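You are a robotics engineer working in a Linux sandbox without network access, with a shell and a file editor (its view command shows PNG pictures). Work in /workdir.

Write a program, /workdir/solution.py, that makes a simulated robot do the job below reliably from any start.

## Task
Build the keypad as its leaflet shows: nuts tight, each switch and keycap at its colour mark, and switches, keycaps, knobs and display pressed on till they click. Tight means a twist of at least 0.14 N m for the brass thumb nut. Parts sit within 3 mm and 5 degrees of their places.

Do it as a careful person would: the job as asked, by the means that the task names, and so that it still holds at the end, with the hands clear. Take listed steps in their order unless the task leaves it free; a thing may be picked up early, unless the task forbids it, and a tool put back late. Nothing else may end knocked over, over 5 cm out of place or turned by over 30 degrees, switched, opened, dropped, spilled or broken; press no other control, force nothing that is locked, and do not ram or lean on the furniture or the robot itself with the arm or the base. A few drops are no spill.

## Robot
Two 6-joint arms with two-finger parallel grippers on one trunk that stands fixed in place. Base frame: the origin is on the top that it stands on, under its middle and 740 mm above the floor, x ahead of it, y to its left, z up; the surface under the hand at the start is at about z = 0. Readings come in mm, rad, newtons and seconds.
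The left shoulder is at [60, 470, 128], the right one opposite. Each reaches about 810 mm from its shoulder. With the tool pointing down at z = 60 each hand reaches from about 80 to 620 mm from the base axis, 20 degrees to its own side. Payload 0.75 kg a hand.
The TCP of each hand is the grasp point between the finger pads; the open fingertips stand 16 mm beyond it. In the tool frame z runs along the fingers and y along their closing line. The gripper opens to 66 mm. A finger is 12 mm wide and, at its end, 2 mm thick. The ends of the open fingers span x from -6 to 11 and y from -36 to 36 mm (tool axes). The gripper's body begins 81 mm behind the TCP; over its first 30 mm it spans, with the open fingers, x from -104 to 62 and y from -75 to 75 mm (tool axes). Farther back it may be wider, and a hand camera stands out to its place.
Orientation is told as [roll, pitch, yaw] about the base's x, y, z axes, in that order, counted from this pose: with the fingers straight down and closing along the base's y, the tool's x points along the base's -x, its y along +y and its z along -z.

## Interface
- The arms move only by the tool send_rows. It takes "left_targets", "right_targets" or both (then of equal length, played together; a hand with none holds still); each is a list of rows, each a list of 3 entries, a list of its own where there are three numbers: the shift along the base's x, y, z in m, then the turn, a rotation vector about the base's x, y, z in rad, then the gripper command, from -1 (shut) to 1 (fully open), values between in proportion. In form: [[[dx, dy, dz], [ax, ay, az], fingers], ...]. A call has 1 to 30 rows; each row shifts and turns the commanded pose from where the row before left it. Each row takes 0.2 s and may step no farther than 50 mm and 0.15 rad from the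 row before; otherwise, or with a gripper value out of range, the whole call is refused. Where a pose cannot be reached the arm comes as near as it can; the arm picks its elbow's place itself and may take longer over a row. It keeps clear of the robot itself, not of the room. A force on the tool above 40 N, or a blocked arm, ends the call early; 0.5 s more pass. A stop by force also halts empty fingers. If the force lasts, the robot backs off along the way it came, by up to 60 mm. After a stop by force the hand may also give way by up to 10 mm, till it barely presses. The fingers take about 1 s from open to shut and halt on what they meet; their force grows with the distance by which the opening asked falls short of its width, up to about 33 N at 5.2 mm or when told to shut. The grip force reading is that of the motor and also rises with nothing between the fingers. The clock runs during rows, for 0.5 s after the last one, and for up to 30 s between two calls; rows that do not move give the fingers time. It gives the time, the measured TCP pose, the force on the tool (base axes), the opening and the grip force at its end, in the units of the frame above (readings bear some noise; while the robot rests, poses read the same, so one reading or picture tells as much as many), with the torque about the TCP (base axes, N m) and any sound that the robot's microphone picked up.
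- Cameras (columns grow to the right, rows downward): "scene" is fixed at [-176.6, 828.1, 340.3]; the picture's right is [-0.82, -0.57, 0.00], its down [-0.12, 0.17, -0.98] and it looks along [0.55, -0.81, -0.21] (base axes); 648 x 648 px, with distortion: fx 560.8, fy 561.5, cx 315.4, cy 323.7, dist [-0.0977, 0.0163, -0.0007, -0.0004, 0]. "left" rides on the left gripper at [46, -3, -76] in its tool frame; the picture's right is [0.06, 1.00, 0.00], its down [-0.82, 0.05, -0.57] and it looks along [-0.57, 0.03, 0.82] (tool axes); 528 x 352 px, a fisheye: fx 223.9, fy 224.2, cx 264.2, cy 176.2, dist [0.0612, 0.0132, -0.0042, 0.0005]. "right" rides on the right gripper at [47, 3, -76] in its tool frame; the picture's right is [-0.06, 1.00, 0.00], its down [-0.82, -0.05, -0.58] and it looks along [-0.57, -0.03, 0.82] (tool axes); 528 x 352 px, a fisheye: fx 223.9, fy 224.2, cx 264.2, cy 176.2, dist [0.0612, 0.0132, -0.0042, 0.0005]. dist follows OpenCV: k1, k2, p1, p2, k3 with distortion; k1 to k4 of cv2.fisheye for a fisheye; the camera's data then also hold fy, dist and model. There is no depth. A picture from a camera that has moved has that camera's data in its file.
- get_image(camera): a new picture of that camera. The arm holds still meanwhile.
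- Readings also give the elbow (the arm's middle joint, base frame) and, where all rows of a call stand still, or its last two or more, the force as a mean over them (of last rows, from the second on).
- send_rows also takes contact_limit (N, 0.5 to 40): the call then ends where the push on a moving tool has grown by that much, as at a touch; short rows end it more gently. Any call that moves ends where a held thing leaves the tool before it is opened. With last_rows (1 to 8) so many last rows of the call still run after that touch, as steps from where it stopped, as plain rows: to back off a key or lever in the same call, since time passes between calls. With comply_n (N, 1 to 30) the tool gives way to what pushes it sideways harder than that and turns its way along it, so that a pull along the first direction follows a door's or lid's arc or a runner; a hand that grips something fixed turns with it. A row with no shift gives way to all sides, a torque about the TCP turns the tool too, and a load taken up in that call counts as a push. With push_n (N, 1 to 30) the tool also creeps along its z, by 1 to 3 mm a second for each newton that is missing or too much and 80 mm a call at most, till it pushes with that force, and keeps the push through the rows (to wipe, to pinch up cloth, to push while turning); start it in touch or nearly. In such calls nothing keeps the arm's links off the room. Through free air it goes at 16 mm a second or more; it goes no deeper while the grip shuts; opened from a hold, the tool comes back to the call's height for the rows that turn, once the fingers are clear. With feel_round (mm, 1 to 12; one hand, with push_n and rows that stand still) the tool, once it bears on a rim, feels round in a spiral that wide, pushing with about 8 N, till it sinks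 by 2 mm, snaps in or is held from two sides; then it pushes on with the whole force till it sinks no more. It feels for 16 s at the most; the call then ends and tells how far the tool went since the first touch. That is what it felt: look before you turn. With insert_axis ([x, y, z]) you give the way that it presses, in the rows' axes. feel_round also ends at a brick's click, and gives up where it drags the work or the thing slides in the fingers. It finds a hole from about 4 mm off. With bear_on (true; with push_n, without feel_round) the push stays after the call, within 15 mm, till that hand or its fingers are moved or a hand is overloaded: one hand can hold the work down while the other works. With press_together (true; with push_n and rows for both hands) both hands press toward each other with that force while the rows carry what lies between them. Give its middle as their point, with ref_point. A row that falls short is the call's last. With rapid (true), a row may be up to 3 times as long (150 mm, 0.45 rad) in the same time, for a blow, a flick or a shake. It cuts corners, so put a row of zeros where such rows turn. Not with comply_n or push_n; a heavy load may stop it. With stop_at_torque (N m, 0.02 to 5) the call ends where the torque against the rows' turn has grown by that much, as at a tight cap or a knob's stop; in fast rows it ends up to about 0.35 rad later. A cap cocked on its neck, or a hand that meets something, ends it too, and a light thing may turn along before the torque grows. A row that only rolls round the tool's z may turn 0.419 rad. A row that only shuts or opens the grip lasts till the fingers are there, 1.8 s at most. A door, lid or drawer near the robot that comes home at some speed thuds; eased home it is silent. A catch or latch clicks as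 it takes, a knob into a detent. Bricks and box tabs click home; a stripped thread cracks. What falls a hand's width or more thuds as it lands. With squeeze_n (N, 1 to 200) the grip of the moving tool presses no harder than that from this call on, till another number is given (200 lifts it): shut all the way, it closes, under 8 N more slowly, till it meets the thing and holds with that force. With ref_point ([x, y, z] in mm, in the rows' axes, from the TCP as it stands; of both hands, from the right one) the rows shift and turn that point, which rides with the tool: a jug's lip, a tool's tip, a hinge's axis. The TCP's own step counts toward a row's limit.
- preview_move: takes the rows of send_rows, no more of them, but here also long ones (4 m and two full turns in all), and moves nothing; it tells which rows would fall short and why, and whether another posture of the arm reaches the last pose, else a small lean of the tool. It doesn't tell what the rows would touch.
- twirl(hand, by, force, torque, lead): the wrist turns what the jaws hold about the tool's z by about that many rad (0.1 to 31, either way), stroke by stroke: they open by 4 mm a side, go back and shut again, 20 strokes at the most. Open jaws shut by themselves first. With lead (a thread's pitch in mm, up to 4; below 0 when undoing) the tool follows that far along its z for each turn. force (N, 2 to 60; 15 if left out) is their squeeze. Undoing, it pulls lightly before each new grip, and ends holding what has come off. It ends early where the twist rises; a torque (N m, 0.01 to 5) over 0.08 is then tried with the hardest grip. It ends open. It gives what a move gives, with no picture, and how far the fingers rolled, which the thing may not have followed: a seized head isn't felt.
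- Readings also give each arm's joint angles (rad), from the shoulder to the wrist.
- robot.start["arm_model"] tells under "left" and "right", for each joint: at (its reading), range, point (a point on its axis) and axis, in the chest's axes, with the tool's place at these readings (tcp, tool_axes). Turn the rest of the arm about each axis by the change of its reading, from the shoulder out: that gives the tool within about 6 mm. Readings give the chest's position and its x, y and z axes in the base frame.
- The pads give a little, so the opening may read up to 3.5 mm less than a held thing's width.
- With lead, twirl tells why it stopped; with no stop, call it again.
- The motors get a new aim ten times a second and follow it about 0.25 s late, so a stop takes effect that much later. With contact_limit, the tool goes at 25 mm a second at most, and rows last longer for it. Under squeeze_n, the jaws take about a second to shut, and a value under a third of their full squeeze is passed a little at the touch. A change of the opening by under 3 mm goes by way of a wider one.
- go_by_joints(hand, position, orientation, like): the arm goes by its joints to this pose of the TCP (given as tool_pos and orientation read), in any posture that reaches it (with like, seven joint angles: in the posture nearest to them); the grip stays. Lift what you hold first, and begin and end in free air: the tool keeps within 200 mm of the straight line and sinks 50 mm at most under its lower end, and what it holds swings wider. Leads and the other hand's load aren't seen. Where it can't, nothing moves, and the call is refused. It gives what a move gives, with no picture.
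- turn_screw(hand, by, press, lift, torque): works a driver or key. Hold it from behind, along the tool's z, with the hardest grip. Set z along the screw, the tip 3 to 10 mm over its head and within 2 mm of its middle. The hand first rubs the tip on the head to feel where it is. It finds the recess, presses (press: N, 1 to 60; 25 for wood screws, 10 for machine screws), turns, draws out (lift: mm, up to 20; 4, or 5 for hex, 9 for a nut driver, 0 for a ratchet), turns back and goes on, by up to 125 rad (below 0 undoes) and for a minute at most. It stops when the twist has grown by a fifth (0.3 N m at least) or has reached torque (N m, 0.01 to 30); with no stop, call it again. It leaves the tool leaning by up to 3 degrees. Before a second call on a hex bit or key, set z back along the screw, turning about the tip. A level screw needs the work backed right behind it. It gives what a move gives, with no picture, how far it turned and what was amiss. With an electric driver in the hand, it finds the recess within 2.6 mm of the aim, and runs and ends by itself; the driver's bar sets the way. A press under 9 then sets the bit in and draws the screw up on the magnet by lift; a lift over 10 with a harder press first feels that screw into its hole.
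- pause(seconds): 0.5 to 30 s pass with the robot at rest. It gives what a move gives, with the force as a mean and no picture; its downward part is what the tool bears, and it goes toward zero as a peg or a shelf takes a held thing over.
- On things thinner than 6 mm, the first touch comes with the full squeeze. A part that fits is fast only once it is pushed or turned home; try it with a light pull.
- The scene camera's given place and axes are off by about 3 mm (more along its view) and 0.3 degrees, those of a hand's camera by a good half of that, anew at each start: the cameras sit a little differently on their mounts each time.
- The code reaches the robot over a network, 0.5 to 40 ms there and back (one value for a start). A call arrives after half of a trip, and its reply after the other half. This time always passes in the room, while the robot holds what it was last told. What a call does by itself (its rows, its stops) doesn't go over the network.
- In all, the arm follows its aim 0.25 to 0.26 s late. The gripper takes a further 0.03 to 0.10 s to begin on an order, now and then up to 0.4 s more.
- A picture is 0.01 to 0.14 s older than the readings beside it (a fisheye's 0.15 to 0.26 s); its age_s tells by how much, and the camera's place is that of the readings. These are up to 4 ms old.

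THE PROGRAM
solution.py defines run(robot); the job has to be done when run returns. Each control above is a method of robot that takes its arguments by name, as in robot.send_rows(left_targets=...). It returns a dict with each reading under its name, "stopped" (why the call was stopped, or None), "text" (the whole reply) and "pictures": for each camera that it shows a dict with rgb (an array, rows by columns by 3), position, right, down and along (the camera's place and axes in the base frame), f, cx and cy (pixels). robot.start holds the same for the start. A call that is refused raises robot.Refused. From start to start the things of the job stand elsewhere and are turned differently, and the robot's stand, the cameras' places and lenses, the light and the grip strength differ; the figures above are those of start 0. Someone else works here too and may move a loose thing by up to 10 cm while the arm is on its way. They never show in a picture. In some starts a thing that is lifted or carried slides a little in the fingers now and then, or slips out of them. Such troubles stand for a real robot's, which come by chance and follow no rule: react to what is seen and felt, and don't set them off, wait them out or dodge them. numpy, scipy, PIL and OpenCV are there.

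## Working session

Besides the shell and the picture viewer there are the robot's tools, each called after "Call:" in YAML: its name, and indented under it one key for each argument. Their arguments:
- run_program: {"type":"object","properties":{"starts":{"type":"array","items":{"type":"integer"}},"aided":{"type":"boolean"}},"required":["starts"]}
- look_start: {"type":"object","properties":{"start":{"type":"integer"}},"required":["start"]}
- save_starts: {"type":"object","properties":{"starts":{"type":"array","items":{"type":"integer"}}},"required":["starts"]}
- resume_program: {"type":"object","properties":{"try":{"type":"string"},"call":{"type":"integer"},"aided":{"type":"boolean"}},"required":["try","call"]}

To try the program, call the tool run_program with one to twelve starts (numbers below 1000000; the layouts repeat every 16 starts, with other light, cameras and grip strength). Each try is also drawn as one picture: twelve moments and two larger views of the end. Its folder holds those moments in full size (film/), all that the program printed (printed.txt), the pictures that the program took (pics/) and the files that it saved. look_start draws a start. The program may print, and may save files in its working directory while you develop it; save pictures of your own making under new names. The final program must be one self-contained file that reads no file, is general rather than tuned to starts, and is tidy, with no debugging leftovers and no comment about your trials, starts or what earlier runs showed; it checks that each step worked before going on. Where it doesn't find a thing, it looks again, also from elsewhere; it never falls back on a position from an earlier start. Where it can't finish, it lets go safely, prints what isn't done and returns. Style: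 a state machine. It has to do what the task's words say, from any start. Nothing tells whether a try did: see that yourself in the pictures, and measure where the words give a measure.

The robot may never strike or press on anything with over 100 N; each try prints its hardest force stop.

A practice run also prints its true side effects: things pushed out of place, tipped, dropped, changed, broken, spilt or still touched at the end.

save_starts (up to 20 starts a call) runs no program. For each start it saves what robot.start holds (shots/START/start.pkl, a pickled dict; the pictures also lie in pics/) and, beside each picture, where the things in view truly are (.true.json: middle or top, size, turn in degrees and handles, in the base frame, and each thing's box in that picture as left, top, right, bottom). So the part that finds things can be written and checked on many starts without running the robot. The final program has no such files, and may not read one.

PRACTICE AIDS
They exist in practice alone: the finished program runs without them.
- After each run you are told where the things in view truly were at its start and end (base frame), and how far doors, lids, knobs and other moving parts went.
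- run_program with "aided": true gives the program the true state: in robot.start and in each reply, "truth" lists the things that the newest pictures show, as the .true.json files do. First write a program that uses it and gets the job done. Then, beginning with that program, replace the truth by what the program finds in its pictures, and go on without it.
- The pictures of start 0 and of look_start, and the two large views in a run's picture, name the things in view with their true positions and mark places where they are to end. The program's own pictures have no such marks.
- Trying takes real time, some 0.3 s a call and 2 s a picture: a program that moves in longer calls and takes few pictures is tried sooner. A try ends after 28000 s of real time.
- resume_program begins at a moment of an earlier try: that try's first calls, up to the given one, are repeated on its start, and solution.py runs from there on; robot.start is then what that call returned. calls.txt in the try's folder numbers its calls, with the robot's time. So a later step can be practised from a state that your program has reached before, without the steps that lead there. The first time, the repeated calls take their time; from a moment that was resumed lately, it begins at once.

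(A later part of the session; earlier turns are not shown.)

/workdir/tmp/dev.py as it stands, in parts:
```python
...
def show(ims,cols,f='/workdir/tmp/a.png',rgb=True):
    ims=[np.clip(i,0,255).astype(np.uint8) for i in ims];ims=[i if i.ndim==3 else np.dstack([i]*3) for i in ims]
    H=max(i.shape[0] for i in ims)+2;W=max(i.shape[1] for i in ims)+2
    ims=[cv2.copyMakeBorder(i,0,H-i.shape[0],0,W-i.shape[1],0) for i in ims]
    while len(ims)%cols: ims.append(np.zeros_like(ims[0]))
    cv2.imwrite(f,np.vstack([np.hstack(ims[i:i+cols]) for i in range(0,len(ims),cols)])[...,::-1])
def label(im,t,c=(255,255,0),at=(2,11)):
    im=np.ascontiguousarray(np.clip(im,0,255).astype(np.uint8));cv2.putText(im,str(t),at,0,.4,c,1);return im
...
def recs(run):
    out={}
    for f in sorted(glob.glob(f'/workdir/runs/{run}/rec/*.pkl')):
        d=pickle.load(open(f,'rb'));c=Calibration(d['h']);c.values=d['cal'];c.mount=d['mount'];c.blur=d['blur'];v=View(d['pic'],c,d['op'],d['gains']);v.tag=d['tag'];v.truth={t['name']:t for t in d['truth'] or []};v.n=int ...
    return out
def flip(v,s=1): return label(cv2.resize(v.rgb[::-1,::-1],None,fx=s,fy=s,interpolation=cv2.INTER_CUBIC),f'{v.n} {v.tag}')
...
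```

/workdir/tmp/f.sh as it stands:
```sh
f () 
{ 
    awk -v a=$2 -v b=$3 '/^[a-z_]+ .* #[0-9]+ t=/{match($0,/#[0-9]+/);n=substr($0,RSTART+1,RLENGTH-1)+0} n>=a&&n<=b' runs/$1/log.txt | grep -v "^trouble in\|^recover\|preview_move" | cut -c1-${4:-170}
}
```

```bash
cd /workdir; . tmp/f.sh; f 028_start47 0 470 170 | grep -v "felt after\|holes\|held #\|pick_board\|lay_board\|check_board\|find_board\|laid\|under it\|board #" | head -120
```

```text
  aligned left 0.72 [-0.   -0.44  0.33 -2.48  0.45  0.35  0.27  0.23 -0.07  0.02] [-0.1  0.6 -2.3  6.2] touches [] -> []
  locate circuit board 2 [230.2 286.2  19.9] [ -0.3  -0.3 -90.5] [0.84 0.54]
  locate damper 2 [311.3 285.1  20.8] [-0.4  0.1 89.6] [0.93 0.82]
  locate switch plate 2 [374.8 284.4  20.5] [ -1.2   0.1 -90.4] [0.73 0.71]
  aligned right 0.79 [ 0.   -0.8   0.7  -3.27 -3.01  0.17  0.4   0.3  -0.03  0.03] [-0.9  1.6  0.2  2.3  0.6  0.9  1.2] touches [] -> []
  locate case 2 [410.5  45.4  13.9] [-0.1  0.6  5.4] [0.94 0.83]
  touch [ 258. -370.    8.] True 1.5
  touch [ 426. -370.    8.] True 1.7
  touch [390. -94.   8.] True 3.4
  touch [234. -58.   8.] True 4.9
  aligned right 0.77 [ 0.   -0.08  0.4  -3.29 -2.96  0.17  0.2   0.14 -0.24 -0.43] [-1.5 -0.6 -1.4 -0.7 -1.5 -0.7 -0.3] touches [1.5 1.7 3.4 4.9] -> [-0.   0.  -0.1  0.2]
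  case after touches [411.6  45.5   8.7] [-0.2  0.7  5.6]
order white brown []
  awkward 40.94 goal ('[320.  -10.    8.7] [  0.   0. -30.]', '0.25') ('right', -1, '[321.6  34.8   8.7] [0.  0.  3.7]')
  case #96 [411.5  46.1   8.8] [0.1 0.1 5.2] by [-0.1  0.6  0.1] 0.75 0.79 [70 22] [88 23]
  shut 4.2 33.5
  lifted [-0.07  4.17 35.53  0.03 -0.02  0.  ] real 6.3
  #103 send_rows  | stopped in row 12 (right hand): the held thing left the tool; the commanded pose is now the measured one
  at end real 15.8 [-2.2 -5.6 -0.2]
  locate keypad 2 [397.4  29.8   8.2] [ 0.   0.1 11. ] [0.63 0.82]
  locate keypad 2 [397.4  29.9   8.3] [ 0.1  0.3 11. ] [0.73 0.89]
  awkward 30.82 goal ('[320.  -10.    8.7] [  0.   0. -30.]', '0.25') ('right', -1, '[322.   33.    8.3] [0.  0.  2.2]')
  case #115 [398.1  30.7   9. ] [ 0.   0.  10.7] by [0.9 0.7 0.7] 0.76 0.82 [78 23] [97 23]
  shut 4.0 33.4
  lifted [-1.9   2.01 31.74  0.01 -0.01  0.01] real 8.8
  #122 send_rows  | stopped in row 10 (right hand): the held thing left the tool; the commanded pose is now the measured one
  at end real 9.7 [-0.5 -1.6  0.9]
  locate keypad 2 [400.5  26.9   8.6] [ 0.   0.1 13.3] [0.92 0.82]
  locate keypad 2 [399.8  26.4   7.3] [-0.2  0.  13.1] [0.86 0.79]
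  awkward 32.05 goal ('[320.  -10.    8.7] [  0.   0. -30.]', '0.25') ('right', -1, '[322.1  32.7   7.3] [0. 0. 2.]')
  case #135 [400.4  26.6   9.2] [ 0.   0.  13.1] by [0.7 0.1 1.9] 0.76 0.82 [83 23] [104  23]
  shut 4.3 32.9
  lifted [-1.98  1.55 31.15  0.01 -0.    0.  ] real 8.7
  #143 send_rows  | stopped in row 10 (right hand): the held thing left the tool; the commanded pose is now the measured one
  at end real 12.8 [-1.6 -4.1  0.9]
  locate keypad 2 [400.5  26.2   8.3] [ 0.1  0.1 12.7] [0.89 0.82]
  locate keypad 2 [399.9  25.9   7.6] [-0.1  0.1 12.7] [0.88 0.78]
  awkward 32.03 goal ('[320.  -10.    8.7] [  0.   0. -30.]', '0.25') ('right', -1, '[322.2  32.3   7.6] [0.  0.  1.7]')
  case #155 [400.5  25.9   8.9] [ 0.   0.1 12.5] by [ 0.6 -0.2  1.4] 0.76 0.82 [78 23] [97 23]
  shut 4.0 32.9
  lifted [-1.84  3.2  30.94  0.01 -0.    0.  ] real 8.9
  #163 send_rows  | stopped in row 10 (right hand): the held thing left the tool; the commanded pose is now the measured one
  at end real 11.2 [-2.  -4.7 -1.4]
  locate keypad 2 [398.8  25.4   8.3] [ 0.1  0.1 12.4] [0.85 0.82]
  locate keypad 2 [398.9  25.4   8.5] [ 0.1  0.1 12.3] [0.91 0.9 ]
  awkward 31.25 goal ('[320.  -10.    8.7] [  0.   0. -30.]', '0.25') ('right', -1, '[322.3  32.    8.5] [0.  0.  1.5]')
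  case #175 [398.8  25.1   9.1] [ 0.   0.  12.1] by [-0.2 -0.3  0.6] 0.75 0.82 [83 23] [106  23]
  shut 3.9 33.1
  lifted [-1.79  1.47 31.3   0.01 -0.    0.  ] real 8.6
  #183 send_rows  | stopped in row 10 (right hand): the held thing left the tool; the commanded pose is now the measured one
  at end real 11.1 [-2.  -4.9  0. ]
  locate keypad 2 [400.   23.3   8.4] [ 0.   0.  13.4] [0.85 0.82]
  locate keypad 2 [400.2  23.5   8.6] [ 0.1  0.1 13.4] [0.89 0.9 ]
  awkward 31.95 goal ('[320.  -10.    8.7] [  0.   0. -30.]', '0.25') ('right', -1, '[322.3  31.8   8.6] [0.  0.  1.4]')
  case #196 [400.4  23.    9.3] [ 0.   0.  13.1] by [ 0.1 -0.5  0.7] 0.74 0.82 [77 23] [99 23]
  shut 3.8 33.1
  lifted [-1.96  2.21 30.63  0.01 -0.01  0.  ] real 7.7
  #203 send_rows  | stopped in row 10 (right hand): the held thing left the tool; the commanded pose is now the measured one
  at end real 11.1 [-1.5 -3.1 -0.7]
  locate keypad 2 [399.1  23.7   8.2] [ 0.1  0.  12.2] [0.9  0.82]
  locate keypad 2 [398.7  23.6   7.8] [-0.   0.2 12.1] [0.87 0.78]
  awkward 30.94 goal ('[320.  -10.    8.7] [  0.   0. -30.]', '0.25') ('right', -1, '[322.4  31.4   7.8] [0. 0. 1.]')
  case #216 [399.3  23.6   9.3] [ 0.1  0.  11.9] by [ 0.5 -0.1  1.6] 0.78 0.82 [85 23] [104  23]
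  shut 4.0 32.8
  lifted [-1.19  2.06 29.84  0.01 -0.01  0.  ] real 7.1
  #224 send_rows  | stopped in row 11 (right hand): the held thing left the tool; the commanded pose is now the measured one
  at end real 11.7 [-3.1 -3.6 -0.1]
  locate keypad 2 [399.4  24.    8.3] [ 0.1  0.  12.3] [0.83 0.82]
  locate keypad 2 [399.2  23.5   7.9] [ 0.1  0.1 12.1] [0.78 0.9 ]
  awkward 31.21 goal ('[320.  -10.    8.7] [  0.   0. -30.]', '0.25') ('right', -1, '[322.4  31.3   7.9] [0. 0. 1.]')
  case #235 [399.8  22.9   9.4] [ 0.   0.  12.1] by [ 0.4 -0.6  1.5] 0.78 0.82 [86 23] [105  23]
  shut 4.2 33.6
  lifted [-1.9   3.33 31.68  0.01 -0.    0.  ] real 7.7
  #244 send_rows  | stopped in row 10 (right hand): the held thing left the tool; the commanded pose is now the measured one
  at end real 12.1 [-0.2 -1.9  0.3]
  locate keypad 2 [399.   24.3   8.6] [ 0.1  0.1 10.8] [0.94 0.82]
  locate keypad 2 [399.   24.1   8.5] [ 0.1  0.1 10.8] [0.91 0.9 ]
  awkward 30.95 goal ('[320.  -10.    8.7] [  0.   0. -30.]', '0.25') ('right', -1, '[322.5  30.9   8.5] [0.  0.  0.7]')
  case #256 [399.2  23.9   9.1] [ 0.1  0.  10.6] by [ 0.1 -0.3  0.6] 0.78 0.82 [85 23] [104  23]
  shut 4.2 33.0
  lifted [-0.86  2.01 31.61  0.01 -0.01 -0.  ] real 8.6
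  #263 send_rows  | stopped in row 11 (right hand): the held thing left the tool; the commanded pose is now the measured one
  at end real 10.6 [-2.1 -4.4 -1.4]
  locate keypad 2 [397.6  22.8   8.6] [ 0.1  0.  10.8] [0.92 0.82]
  locate keypad 2 [396.8  22.2   7.1] [-0.2  0.1 10.6] [0.81 0.87]
  awkward 29.42 goal ('[320.  -10.    8.7] [  0.   0. -30.]', '0.25') ('right', -1, '[322.6  30.4   7.1] [0.  0.  0.3]')
  case #275 [397.8  22.5   9. ] [ 0.1  0.1 10.6] by [1.  0.  1.9] 0.74 0.82 [73 23] [93 23]
  shut 4.0 33.1
  lifted [-0.7   2.93 32.05  0.02 -0.01 -0.  ] real 7.8
  #284 send_rows  | stopped in row 11 (right hand): the held thing left the tool; the commanded pose is now the measured one
  at end real 11.8 [-1.4 -2.9 -1.3]
  locate keypad 2 [396.8  22.8   8.4] [ 0.1  0.1 10.3] [0.92 0.82]
  locate keypad 2 [397.   22.9   8.5] [ 0.1  0.1 10.3] [0.91 0.9 ]
  awkward 29.52 goal ('[320.  -10.    8.7] [  0.   0. -30.]', '0.25') ('right', -1, '[322.6  30.4   8.5] [0.  0.  0.3]')
  case #295 [397.3  22.2   9.4] [ 0.   0.  10.1] by [ 0.2 -0.7  0.8] 0.76 0.82 [83 23] [104  23]
  shut 3.8 33.2
  lifted [-1.52  1.53 31.09  0.01 -0.01  0.  ] real 8.7
  #303 send_rows  | stopped in row 11 (right hand): the held thing left the tool; the commanded pose is now the measured one
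  at end real 11.1 [-0.9 -2.8 -0.9]
  locate keypad 2 [398.   21.5   8.3] [ 0.   0.1 11.1] [0.87 0.82]
  locate keypad 2 [396.9  20.8   6.7] [-0.2  0.1 10.8] [0.79 0.75]
  awkward 29.34 goal ('[320.  -10.    8.7] [  0.   0. -30.]', '0.25') ('right', -1, '[322.7  30.    6.7] [ 0.  0. -0.]')
  case #315 [398.2  20.8   9. ] [ 0.1  0.1 10.8] by [ 1.2 -0.2  2.3] 0.74 0.82 [72 23] [92 23]
  shut 3.8 33.3
  lifted [-0.8   2.39 33.78  0.03 -0.01  0.  ] real 8.5
  #323 send_rows  | stopped in row 11 (right hand): the held thing left the tool; the commanded pose is now the measured one
  at end real 10.2 [-1.6 -2.8 -0.1]
  locate keypad 2 [396.1  21.1   8. ] [ 0.   0.1 10.4] [0.85 0.82]
  locate keypad 2 [395.7  20.6   7.1] [-0.1  0.1 10.2] [0.81 0.81]
  awkward 28.49 goal ('[320.  -10.    8.7] [  0.   0. -30.]', '0.25') ('right', -1, '[322.8  29.7   7.1] [ 0.   0.  -0.3]')
  case #335 [396.3  21.1   9. ] [ 0.1  0.1 10.1] by [0.7 0.3 1.9] 0.76 0.82 [74 23] [92 23]
  shut 4.2 33.1
  lifted [-1.06  3.   33.47  0.03 -0.01 -0.  ] real 8.5
  #343 send_rows  | stopped in row 11 (right hand): the held thing left the tool; the commanded pose is now the measured one
  at end real 12.4 [-1.7 -3.4 -0.1]
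  locate keypad 2 [396.9  20.8   8.5] [ 0.   0.1 10.4] [0.86 0.82]
  locate keypad 2 [397.   20.9   8.7] [ 0.1  0.1 10.4] [0.88 0.9 ]
  awkward 29.34 goal ('[320.  -10.    8.7] [  0.   0. -30.]', '0.25') ('right', -1, '[322.7  29.8   8.7] [ 0.   0.  -0.2]')
  case #355 [396.8  20.6   9.1] [ 0.   0.  10.2] by [-0.3 -0.2  0.5] 0.77 0.82 [86 23] [106  23]
  shut 3.8 32.6
```

```bash
cd /workdir; cat > tmp/v1.py <<'E'
exec(open('/workdir/tmp/dev.py').read())
V=recs('028_start36');W=recs('028_start32');X=recs('028_start47')
def c(v): return label(cv2.resize(v.rgb[::-1,::-1][130:290,170:360],None,fx=2.4,fy=2.4,interpolation=cv2.INTER_CUBIC),f'{v.n} {v.tag}')
show([c(V[n]) for n in (321,328,399,406)]+[c(W[n]) for n in (299,586)]+[c(X[463]),c(X[537])],4)
E
python3 tmp/v1.py
```

```text
(no output)
```

View /workdir/tmp/a.png

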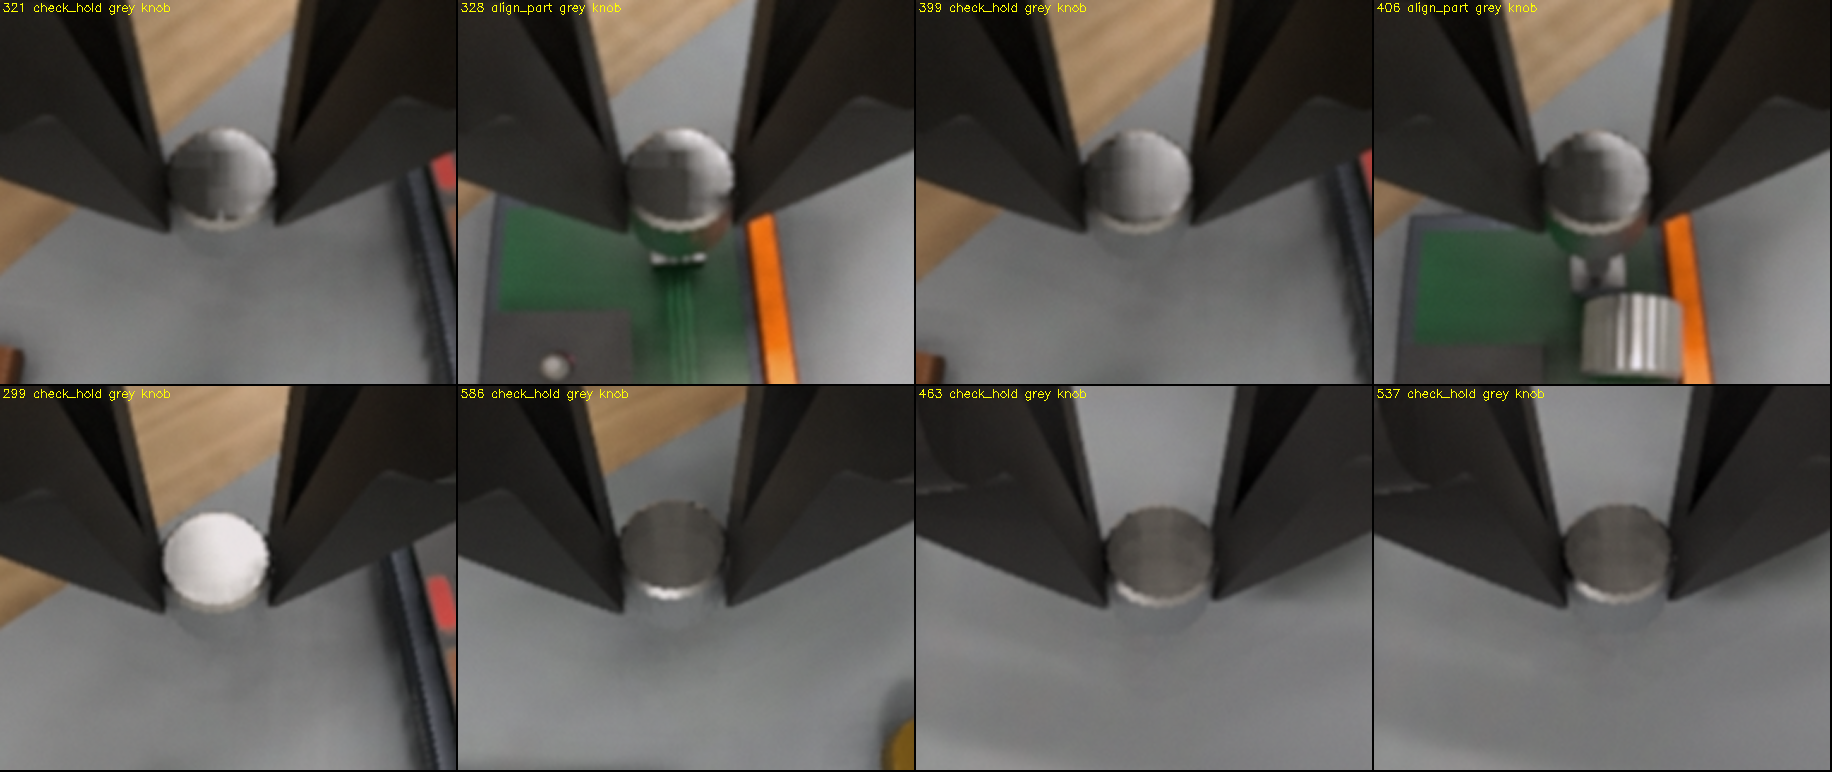

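```bash
cd /workdir; ls -d runs/*_start15 runs/*_start31 runs/*_start5 runs/*_start21; cat > tmp/v1.py <<'E'
exec(open('/workdir/tmp/dev.py').read())
X=recs('028_start47');print(list(X)[:45])
k=list(X)
show([flip(X[n],1.3) for n in (96,k[k.index(96)+1],k[k.index(96)+2],k[k.index(96)+3])],2)
E
python3 tmp/v1.py; ls runs/028_start47 runs/028_start47/film
```

```text
runs/011_start5
runs/012_start15
runs/020_start5
runs/021_start5
runs/025_start21
runs/026_start5
runs/027_start15
runs/027_start5
[3, 5, 7, 9, 11, 13, 15, 17, 19, 21, 23, 25, 28, 30, 32, 34, 36, 38, 40, 42, 44, 46, 48, 50, 52, 54, 56, 58, 96, 111, 113, 115, 131, 133, 135, 151, 153, 155, 171, 173, 175, 192, 194, 196, 212]
runs/028_start47:
calls.txt
film
film.png
log.txt
pics
printed.txt
rec
solution.py

runs/028_start47/film:
00_0s.png
01_55s.png
02_80s.png
03_152s.png
04_237s.png
05_332s.png
06_413s.png
07_579s.png
08_801s.png
09_1044s.png
10_1160s.png
11_1352s.pngls: cannot access 'runs/*_start31': No such file or directory
```

View /workdir/tmp/a.png

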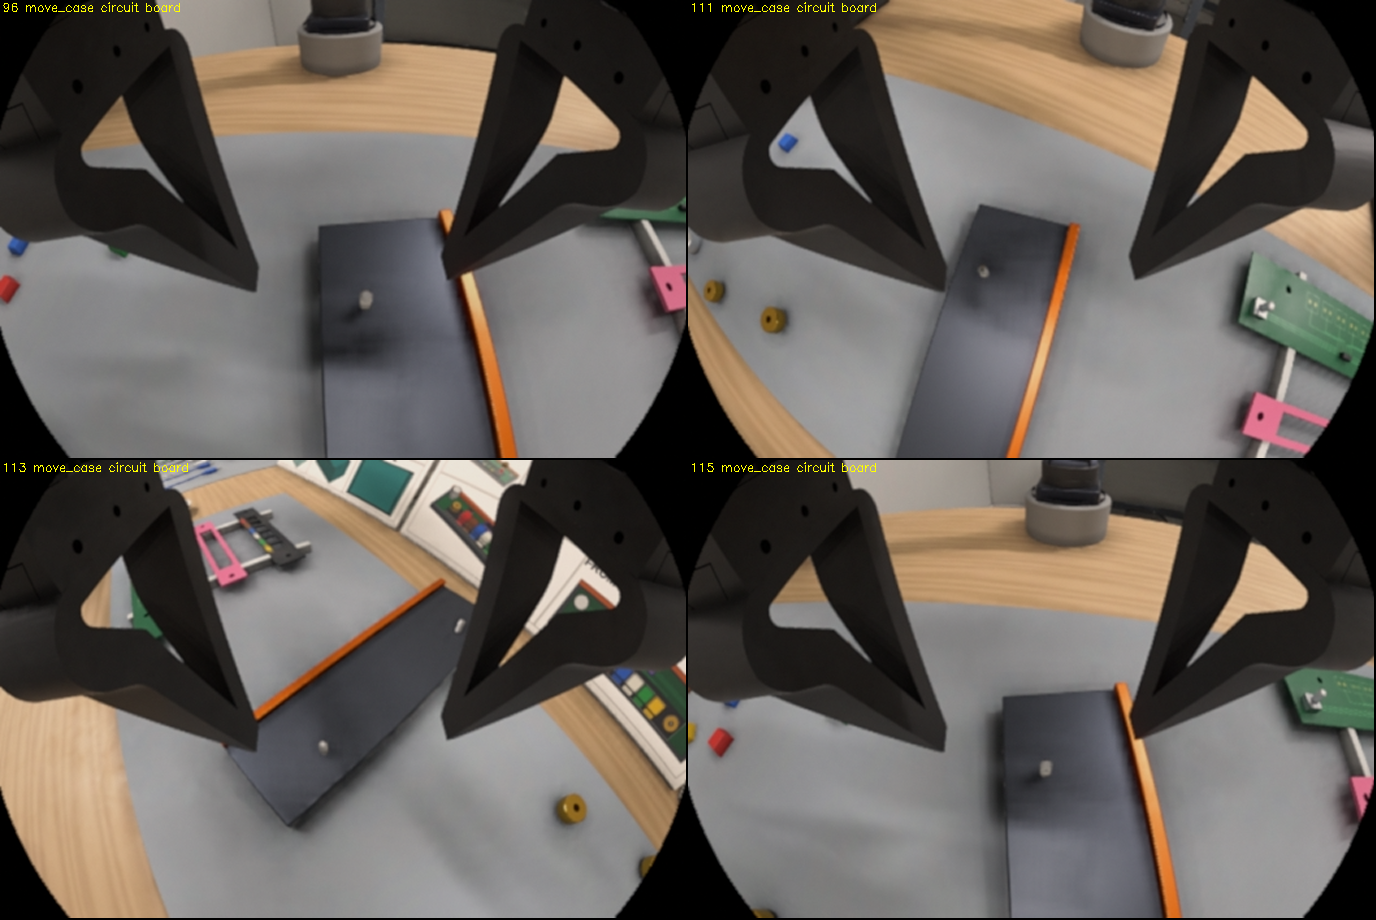

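```bash
cd /workdir; grep -n "awkward\|lifted\|left the tool\|locate keypad\|locate case\|at end" runs/027_start15/log.txt | head -24 | cut -c1-190; echo; for s in 32 34 35 36 39 40 41 43 45 46; do echo == $s; grep "case after\|awkward.*('\(left\|right\)\|left the tool" runs/028_start$s/log.txt | grep -v TROUBLE | cut -c1-150| head -7; done
```

```text
5:  locate case [411.3  48.1  14.9] [0.3 0.2 5.5] [0.96 0.81] [766 146] [790 175]
6:  awkward 41.13 goal ('[320.  -10.   14.9] [  0.   0. -30.]', '0.27') ('right', -1, '[321.4  35.6  14.9] [0.  0.  4.2]')
11:  lifted [-1.8   4.49 35.19  0.03 -0.02  0.  ] real 10.8
12:  #70 send_rows  | stopped in row 12 (right hand): the held thing left the tool; the commanded pose is now the measured one
13:  at end real 15.4 [-2.3 -5.   0.4]
14:  locate keypad [399.1  34.1  14.2] [ 0.1  0.  11.5] [0.96 0.82] [147  23] [148  23]
15:  locate keypad [398.9  33.6  13.2] [-0.1  0.3 11.2] [0.86 0.55] [297  34] [341  57]
16:  awkward 32.31 goal ('[320.  -10.   14.9] [  0.   0. -30.]', '0.27') ('left', 1, '[382.8  24.   13.2] [0.  0.  6.7]')
19:  locate keypad [370.9  32.7   8.2] [ 0.1  0.3 11.7] [0.96 0.86] [194  32] [197  32]
20:  locate keypad [370.8  33.6   5.9] [ 0.1  0.2 11.6] [0.67 0.52] [326  38] [480  68]
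23:  lifted [ 3.67 -0.53 36.1  -0.03 -0.01  0.01] real 10.4
24:  at end real 15.4 [-3.3  0.6 -2.9]
25:  locate keypad [381.4  24.6   7. ] [0.1 0.1 6.3] [0.94 0.82] [195  23] [203  23]
26:  locate keypad [382.5  24.3   9.2] [1.3 0.8 6.6] [0.74 0.43] [323  22] [432  46]
27:  awkward 21.79 goal ('[320.  -10.   14.9] [  0.   0. -30.]', '0.27') ('left', 1, '[372.1  18.2   9.2] [0.  0.  3.3]')
32:  lifted [ 3.72 -1.2  49.38 -0.06 -0.04  0.01] real 9.8
33:  at end real 13.3 [ 5.4 -4.  -5.5]
34:  locate keypad [378.4  22.8   6.8] [0.1 0.2 5.3] [0.97 0.82] [206  23] [208  23]
35:  locate keypad [379.2  22.7   8.4] [1.2 0.7 5.5] [0.79 0.5 ] [347  26] [437  47]
36:  awkward 20.01 goal ('[320.  -10.   14.9] [  0.   0. -30.]', '0.27') ('left', 1, '[368.7  16.4   8.4] [0.  0.  2.1]')
41:  lifted [ 4.26  0.37 29.87 -0.04 -0.02  0.01] real 6.7
42:  at end real 5.3 [ 0.2  1.1 -3.7]
43:  locate keypad [375.4  22.5   7.7] [0.  0.1 4.6] [0.97 0.82] [205  23] [207  23]
44:  locate keypad [375.7  22.4   8.7] [1.3 0.7 4.8] [0.82 0.49] [369  26] [445  48]

== 32
  case after touches [254.2   6.9  10.1] [  1.5   0.1 -90.1]
  awkward 4.76 goal ('[310.  -10.   10.1] [  0.   0. -30.]', '0.09') ('right', 1, '[333.3   8.1  10.1] [  0.    0.  -51.9]')
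  awkward 4.76 goal ('[310.  -10.   10.1] [  0.   0. -30.]', '0.09') ('right', 1, '[333.3   8.1  10.1] [  0.    0.  -51.9]')
  awkward 4.76 goal ('[310.  -10.   10.1] [  0.   0. -30.]', '0.09') ('right', 1, '[333.3   8.1  10.1] [  0.    0.  -51.9]')
  awkward 3.63 goal ('[310.  -10.   10.1] [  0.   0. -30.]', '0.09') ('right', -1, '[308.8 -13.2   8.7] [  0.    0.  -32.5]')
== 34
  case after touches [269.7  -1.5  10.9] [  1.5   0.2 -88. ]
  awkward 4.35 goal ('[320.  -10.   10.9] [  0.   0. -30.]', '0.35') ('right', 1, '[342.9   7.9  10.9] [  0.    0.  -51.6]')
  awkward 3.99 goal ('[320.  -10.   10.9] [  0.   0. -30.]', '0.35') ('right', -1, '[318.4 -14.2   9.7] [  0.    0.  -33.3]')
  #749 send_rows {'stop_at_torque': 0.1} | stopped in row 5 (right hand): the held thing left the tool; the commanded pose is now the measured one
== 35
  case after touches [422.3  62.   10. ] [ -0.3  -0.4 -77.3]
  awkward 31.06 goal ('[310. -10.  10.] [  0.   0. -30.]', '0.08') ('left', -1, '[313.    1.8  10. ] [  0.   0. -21.]')
  awkward 31.06 goal ('[310. -10.  10.] [  0.   0. -30.]', '0.08') ('left', -1, '[313.    1.8  10. ] [  0.   0. -21.]')
  awkward 31.06 goal ('[310. -10.  10.] [  0.   0. -30.]', '0.08') ('left', -1, '[313.    1.8  10. ] [  0.   0. -21.]')
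  awkward 0.55 goal ('[310. -10.  10.] [  0.   0. -30.]', '0.08') ('right', 1, '[306.9 -13.8   9.4] [  0.    0.  -26.4]')
== 36
  case after touches [292.1   1.7   8.9] [ 0.4 -0.2 -5.6]
  awkward 7.13 goal ('[330.  -20.    8.9] [  0.   0. -40.]', '0.95') ('right', -1, '[339.5  13.3   8.9] [  0.    0.  -14.1]')
  awkward 5.44 goal ('[330.  -20.    8.9] [  0.   0. -40.]', '0.95') ('right', 1, '[325.7 -23.7   8.2] [  0.    0.  -35.8]')
  awkward 1.17 goal ('[330.  -60.    8.7] [  0.   0. -50.]', '0.00') ('left', -1, '[342.7 -37.3   8.7] [  0.    0.  -30.7]')
  awkward 0.47 goal ('[330.  -60.    8.7] [  0.   0. -50.]', '0.00') ('right', 1, '[326.3 -62.1   8.5] [  0.    0.  -46.9]')
  #484 send_rows  | stopped in row 5 (right hand): the held thing left the tool; the commanded pose is now the measured one
trouble in align_part: the right arm was stopped on its way: stopped in row 5 (right hand): the held thing left the tool; the commanded pose is now th
== 39
  case after touches [266.3   6.9   9.6] [  1.3  -0.1 -90.3]
  awkward 5.32 goal ('[320.  -20.    9.6] [  0.   0. -30.]', '0.44') ('right', 1, '[345.   -1.1   9.6] [  0.    0.  -53.3]')
  awkward 5.32 goal ('[320.  -20.    9.6] [  0.   0. -30.]', '0.44') ('right', 1, '[345.   -1.1   9.6] [  0.    0.  -53.3]')
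  awkward 5.32 goal ('[320.  -20.    9.6] [  0.   0. -30.]', '0.44') ('right', 1, '[345.   -1.1   9.6] [  0.    0.  -53.3]')
  awkward 3.40 goal ('[320.  -20.    9.6] [  0.   0. -30.]', '0.44') ('right', -1, '[318.4 -24.2   8.1] [  0.    0.  -33.3]')
  #445 send_rows {'stop_at_torque': 0.1} | stopped in row 5 (right hand): the held thing left the tool; the commanded pose is now the measured one
  #759 send_rows {'stop_at_torque': 0.1} | stopped in row 7 (right hand): the held thing left the tool; the commanded pose is now the measured one
== 40
  case after touches [403.8  25.3   9.3] [ 2.1  0.4 91.4]
  awkward 17.57 goal ('[320.    0.    9.3] [  0.   0. 150.]', '0.00') ('left', 1, '[310.2  -9.4   9.3] [  0.    0.  139.9]')
== 41
  case after touches [285.9  46.6   8.3] [   2.     0.6 -178.2]
  awkward 10.11 goal ('[330.  -10.    8.3] [  0.   0. 140.]', '0.10') ('right', 1, '[358.3  40.4   8.3] [   0.     0.  -176.2]')
  awkward 12.67 goal ('[330.  -10.    8.3] [  0.   0. 140.]', '0.10') ('left', -1, '[329.3  -7.8   7.5] [  0.    0.  155.9]')
== 43
  case after touches [400.3 -38.1   8.7] [   1.7   -0.3 -150.2]
  awkward 24.13 goal ('[330.    0.    8.7] [  0.   0. 150.]', '0.03') ('right', 1, '[345.7  28.1   8.7] [  0.   0. 174.]')
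  awkward 5.69 goal ('[330.    0.    8.7] [  0.   0. 150.]', '0.03') ('left', -1, '[328.7  -4.2   6.9] [  0.    0.  153.3]')
== 45
  case after touches [211.3 -45.2   7.5] [  1.8   0.8 180. ]
  awkward 34.36 goal ('[320.  -10.    7.5] [  0.   0. 150.]', '0.01') ('right', 1, '[316.5 -13.8   7.5] [  0.    0.  146.2]')
== 46
  case after touches [276.8 -19.1   7.9] [  1.3   0.4 172.7]
  awkward 3.33 goal ('[310.  -10.    7.9] [  0.   0. 150.]', '0.00') ('right', 1, '[316.   -2.2   7.9] [  0.    0.  157.3]')
  #186 send_rows  | stopped in row 29 (left hand): the held thing left the tool; the commanded pose is now the measured one
trouble in lay_board: the left arm was stopped on its way: stopped in row 29 (left hand): the held thing left the tool; the commanded pose is now the 
  #240 send_rows  | stopped in row 19 (left hand): the held thing left the tool; the commanded pose is now the measured one
trouble in lay_board: the left arm was stopped on its way: stopped in row 19 (left hand): the held thing left the tool; the commanded pose is now the 
```

```bash
cd /workdir; cat src/f_find.py
```

```text
# ---------------------------------------------------------------- finding the small parts

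# Each part is (kind, paint), in the leaflet's order.
PARTS = ([("nut", "brass")] * 2 + [(kind, colour) for kind in ("switch", "cap") for colour in COLOURS]
         + [("display", "purple")] + [("knob", "grey")] * 2)
PAINT_HUES = {"red": 3, "brown": 20, "brass": 40, "yellow": 43, "green": 127, "blue": 220, "purple": 263}
FAINT_EDGE = 2.5
# The feet of the robot's pole and arms, as middle and radius.
FEET = [((0, 0), 65), ((60, -470), 100), ((60, 470), 100)]


def find_mat(views):
    """The corners of the grey mat, as far as it lies on the right arm's side."""
    grid = ground_grid((120, -500), (510, 150), MAT_TOP, 2.0)
    rgb = seen_from_above(views, [view.rgb for view in views], grid)[0]
    grey = (rgb[..., 0] - rgb[..., 2] < 0.15 * rgb.max(axis=2)) & (rgb.max(axis=2) > 90)
    grey = cv2.morphologyEx(grey.astype(np.uint8), cv2.MORPH_OPEN, np.ones((9, 9), np.uint8))
    _, labels, stats, _ = cv2.connectedComponentsWithStats(grey)
    grey = labels == 1 + np.argmax(stats[1:, cv2.CC_STAT_AREA])
    xs, ys = grid[:, 0, 0], grid[0, :, 1]
    columns, rows = grey.sum(axis=0) > 80, grey.sum(axis=1) > 150
    near, far = xs[grey.argmax(axis=0)], xs[::-1][grey[::-1].argmax(axis=0)]
    slope, *_ = theilslopes(near[columns], ys[columns])
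    near, far = (np.median((edge - slope * ys)[columns]) for edge in (near, far))
    end = np.median((ys[grey.argmax(axis=1)] + slope * xs)[rows])
    return apply(level((0, 0, 0), -slope), [(near, end, 0), (far, end, 0), (far, 400, 0), (near, 400, 0)])


def inside(corners, point):
    """How far a point lies inside a polygon; below 0 outside."""
    return cv2.pointPolygonTest(np.array(corners[:, :2], np.float32), (float(point[0]), float(point[1])), True)


def grey_share(view, points):
    """How many of these points show the grey of the mat rather than the table."""
    pixels = view.project(points)
    colours = sample(view.rgb, pixels)[view.shows(pixels)]
    return np.mean(np.r_[colours[:, 0] - colours[:, 2] < 0.15 * colours.max(axis=1), 0.5])


def floors_at(view, at):
    """The heights on which a small part may rest here, by the colour of the ground around it."""
    grey = grey_share(view, np.vstack([at + circle(diameter, 0) for diameter in (38, 48)]))
    return [MAT_TOP] if grey > 0.8 else [0.0] if grey < 0.2 else [MAT_TOP, 0.0]


def strangeness(view):
    """How much each pixel differs from the ground around it."""
    total = cv2.blur(np.dstack([view.rgb, np.ones_like(view.free)]) * view.free[..., None], (41, 41))
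    filled = np.where(view.free[..., None] > 0, view.rgb, total[..., :3] / (total[..., 3:] + 1e-6))
    width = int(55 * view.focal[0] / view.camera[2, 3]) | 1
    ground = cv2.medianBlur(np.clip(filled * 0.8, 0, 255).astype(np.uint8), min(width, 151)) / np.float32(0.8)
    return misfit(view.rgb - shaded(ground, view.rgb)).astype(np.float32)


def blobs(views, region):
    """The places where something small and round stands out from the ground, and how clearly."""
    cell, width = 1.5, 8 / 1.5
    grid = ground_grid(region[0], region[1], 12, cell)
    image = cv2.GaussianBlur(seen_from_above(views, [strangeness(view) for view in views], grid)[0], (0, 0), width)
    xx, yy, xy = (cv2.Sobel(image, cv2.CV_32F, *order) / 4 for order in ((2, 0), (0, 2), (1, 1)))
    roundness = (-(xx + yy) / 2 - np.hypot((xx - yy) / 2, xy)) * width ** 2
    peaks = (roundness == cv2.dilate(roundness, np.ones((21, 21), np.uint8))) & (roundness > 0.1)
    return list(zip(grid[peaks], roundness[peaks]))


def clear_views(views, at, count):
    """The nearest views that show all of a small part here."""
    ring = at + circle(26, 0)
    usable = [view for view in views if near_camera(view, at, 1.3) and view.shows(view.project(ring)).mean() > 0.85]
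    return sorted(usable, key=lambda view: np.linalg.norm(view.camera[:3, 3] - at))[:count]


def edge_field(rgb):
    """For each pixel the direction of its edge, as a doubled angle; 1 long where the edge is clear."""
    image = cv2.GaussianBlur(rgb.astype(np.float32) @ CONTRAST.T, (0, 0), 0.6)
    across, down = cv2.Sobel(image, -1, 1, 0) / 8, cv2.Sobel(image, -1, 0, 1) / 8
    field = np.dstack([np.sum(across ** 2 - down ** 2, axis=2), np.sum(2 * across * down, axis=2)])
    return field / (np.sum(across ** 2 + down ** 2, axis=2, keepdims=True) + np.float32(FAINT_EDGE ** 2))


class Matcher:
    """Compares the edges of a drawn part with those of a picture, up to some mm around a point."""

    def __init__(self, view, at, shape, around):
        radius = np.linalg.norm(shape.size) / 2
        self.view, self.at, self.shape = view, at, shape
        self.small, large = Patch(view, at, radius), Patch(view, at, radius + around)
        self.field = edge_field(large.rgb) * cv2.erode(large.free, np.ones((5, 5), np.uint8))[..., None]
        self.power = np.sum(self.field ** 2, axis=2)

    def match(self, frame):
        """How alike the edges are at best, from 0 to 1, and the pose shifted sideways to that place."""
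        drawn = self.small.paint(self.shape, frame, self.shape.inks, np.float32((100, 100, 160)))
        template = edge_field(drawn)
        covered = cv2.dilate((drawn[..., 2] < 130).astype(np.float32), np.ones((3, 3), np.uint8))
        power = cv2.matchTemplate(self.power, covered, cv2.TM_CCORR) + np.sum(template ** 2)
        scores = 2 * cv2.matchTemplate(self.field, template, cv2.TM_CCORR) / power
        _, score, _, pixel = cv2.minMaxLoc(scores)
        pixel = self.view.project(self.at) + pixel - (len(scores) - 1) / 2
        return score, pose(self.view.on_plane(self.view.rays(pixel), self.at[2]) - self.at) @ frame


def paint_of(patches, kind, frame):
    """The paint, among those of this kind of part, that its colour comes nearest to; None if it is like none."""
    shape, totals = SHAPES[kind], np.full((2, 4), 1e-6)
    for patch in patches:
        cover = patch.cover(shape, frame)[..., 1:]
        glare = (patch.rgb.min(axis=2) > 175) & (kind in ("nut", "knob", "display"))
        for material in (BODY, BLACK):
            weights = cover[..., shape.materials[1:] == material].sum(axis=2) ** 4 * patch.free * (1 - 0.95 * glare)
            totals[material] += np.r_[np.tensordot(weights, patch.rgb), weights.sum()]
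    body, black = (totals[:, :3] / totals[:, 3:]).astype(np.float32)
    if body.max() < 45 or kind == "switch" and black.max() > 0.8 * body.max():
        return None
    hue, saturation, _ = cv2.cvtColor(body.reshape(1, 1, 3), cv2.COLOR_RGB2HSV).ravel()
    paints = [paint for other, paint in PARTS if other == kind]
    if saturation < (0.1 if shape.mirrors else 0.24):
        return next((paint for paint in paints if paint not in PAINT_HUES), None)
    apart = {paint: abs(wrap(hue - PAINT_HUES[paint], 360)) for paint in paints if paint in PAINT_HUES}
    return min((paint for paint in apart if apart[paint] < 35), key=apart.get, default=None)


def patches_of(views, kind, frame):
    shape = SHAPES[kind]
    return [Patch(view, apply(frame, shape.middle), np.linalg.norm(shape.size) / 2 + 7) for view in views]


def likeness(views, kind, frame):
    """How well a part in this pose matches the edges in the pictures."""
    shape = SHAPES[kind]
    return float(np.mean([Matcher(view, apply(frame, shape.middle), shape, 0).match(frame)[0] for view in views]))


def guesses(view, at, kind, floor, tilts, around):
    """For each tilt, how alike the best match is and its pose; the best first."""
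    shape, found = SHAPES[kind], []
    for tilt in np.radians(tilts):
        period = 2 * np.pi if tilt % np.pi else shape.period
        frames = [shape.resting(at, floor, yaw, tilt) for yaw in np.arange(0, period - 0.01, np.pi / 12).tolist() or [0]]
        middle = view.on_plane(view.rays(view.project(at)), apply(frames[0], shape.middle)[2])
        matcher = Matcher(view, middle, shape, around)
        found.append(max((matcher.match(pose(np.r_[(middle - at)[:2], 0]) @ frame) for frame in frames), key=first))
    return sorted(found, key=first, reverse=True)


def upright_parts(view, at, floor, around):
    """For each part that may stand here: how alike it is, and its pose."""
    fits = {}
    for kind, shape in SHAPES.items():
        score, frame = guesses(view, at, kind, floor, (0,), around + 6 * (kind == "display"))[0]
        patches = patches_of([view], kind, frame)
        paint = score > 0.4 and paint_of(patches, kind, frame)
        if paint:
            frame = fit_shape(patches, (kind, paint), frame, (2, 2, 0, 0, 0, 0.15 * bool(shape.period)), (1, 0))
            fits[kind, paint] = max(score, likeness([view], kind, frame)) + 0.1 * (paint in ("grey", "white")), frame
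    return fits


def lying_parts(views, at, floor, kind):
    """The same for one kind of part in any way that it can lie or lean, from two pictures."""
    fits = {}
    seeds = [seed for view in views for seed in guesses(view, at, kind, floor, SHAPES[kind].rests, 12)[:3]]
    for _, frame in seeds:
        patches = patches_of(views, kind, frame)
        paint = paint_of(patches, kind, frame)
        if paint:
            spreads = (4, 4, 4, 0.25, 0.25, 0.25 * bool(SHAPES[kind].period or tilt_of(frame)))
            frame = fit_shape(patches, (kind, paint), frame, spreads, (2, 2, 1, 1, 0, 0))
            pale = paint in ("grey", "white") and tilt_of(frame) < 1
            paint, fit = paint_of(patches, kind, frame), (likeness(views, kind, frame) + 0.1 * pale, frame)
        if paint:
            fits[kind, paint] = max(fit, fits.get((kind, paint), fit), key=first)
    return fits


def knob_places(views, region):
    """The places that look like a knob, which hardly stands out from the mat but by its edges."""
    found = []
    for at in ground_grid(region[0], region[1], 15, 30.0).reshape(-1, 3):
        for view in clear_views(views, at, 1):
            score, frame = guesses(view, at, "knob", MAT_TOP, (0,), 18)[0]
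            found += [(apply(frame, (0, 0, 4)), score)] if score > 0.45 else []
    return sorted(found, key=lambda entry: -entry[1])


class Sighting:
    """Something small that stands out from the ground, with the parts that it is like."""

    def __init__(self, at, clearness, fits, disturbed=False, floor=None):
        self.at, self.clearness = at, clearness
        self.disturbed = disturbed      # whether it may have fallen or been knocked
        self.floor = floor              # about how high it rests, if it lies on the keypad
        self.ruled_out, self.views = set(), []
        self.take(fits)

    def take(self, fits):
        """Takes over these fits, each a likeness and a pose by its part, and the place of a convincing one."""
        self.fits = fits
        score, part = self.best()
        if score > 0.75:
            self.at = apply(fits[part][1], SHAPES[part[0]].middle)

    def best(self):
        return max(((score, part) for part, (score, _) in self.fits.items()), default=(0, None))

    def inspect(self, look, part):
        """Fits the parts to a close picture, and to a second one unless the first shows one standing upright."""
        self.views = [look([])]
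        floors = [self.floor] if self.floor else floors_at(self.views[0], self.at)
        self.take(upright_parts(self.views[0], self.at, np.mean(floors), 14))
        if self.best()[0] < 0.82 or self.disturbed or self.floor or len(floors) > 1:
            self.views.append(look(self.views))
            fits = {}
            for kind in {kind for kind, paint in PARTS if paint == part[1]}:
                fits.update(lying_parts(self.views, self.at, np.mean(floors), kind))
            self.take({**{other: fit for other, fit in self.fits.items() if other[1] != part[1]}, **fits})

    def rating(self, part):
        """How likely this is the part. What is like no part may still be one that lies on its side."""
        own = self.fits.get(part, (0,))[0]
        rival = max([score for other, (score, _) in self.fits.items() if other != part], default=0)
        same_paint = any(paint == part[1] for _, paint in self.fits)
        odd = 0.3 * min(self.clearness, 0.6) + 0.2 * same_paint + 0.2
        return max(own, odd) - 2 * max(rival - max(own, 0.75), 0) + 0.4 * (self.disturbed and own > 0)


def find_sightings(views, footprint, region):
    """The small things that lie in a region, outside the footprint of the case."""
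    places, sightings = blobs(views, region), []
    for at, _ in knob_places(views, region):
        places += [(at, 0.1)] if all(np.linalg.norm((at - other)[:2]) > 10 for other, _ in places) else []
    for at, clearness in places:
        apart = [np.linalg.norm(at[:2] - middle) - radius - 6 for middle, radius in FEET] + [-inside(footprint, at)]
        if min(apart) > 6 and clear_views(views, at, 1):
            options = [upright_parts(view, at, np.mean(floors_at(view, at)), 8) for view in clear_views(views, at, 2)]
            fits = {part: fit for option in options for part, fit in option.items()
                    if fit[0] >= max(other.get(part, fit)[0] for other in options)}
            sightings.append(Sighting(at, clearness, fits))
    return distinct(sightings)


def find_strays(views, case, part, mounted):
    """Sightings of a part that may have fallen onto the keypad; mounted are the places of parts that look like it."""
    kind, floor, sightings = part[0], case[2, 3] + 14, []
    for at in apply(case, ground_grid((-110, -22), (111, 23), 20, 22.0).reshape(-1, 3)):
        for view in clear_views(views, at, 1):
            score, frame = guesses(view, at, kind, floor, SHAPES[kind].rests, 12)[0]
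            middle = apply(frame, SHAPES[kind].middle)
            if (score > 0.6 and paint_of(patches_of([view], kind, frame), kind, frame) == part[1]
                    and all(np.linalg.norm((middle - place)[:2]) > 10 for place in mounted)):
                sightings.append(Sighting(middle, 0.3, {part: (score, frame)}, score > 0.78, floor))
    return distinct(sightings)[:2]


def distinct(sightings):
    """One sighting for each place, the most convincing first."""
    kept = []
    for sighting in sorted(sightings, key=lambda entry: -entry.best()[0]):
        kept += [sighting] if all(np.linalg.norm((sighting.at - other.at)[:2]) > 14 for other in kept) else []
    return kept
```

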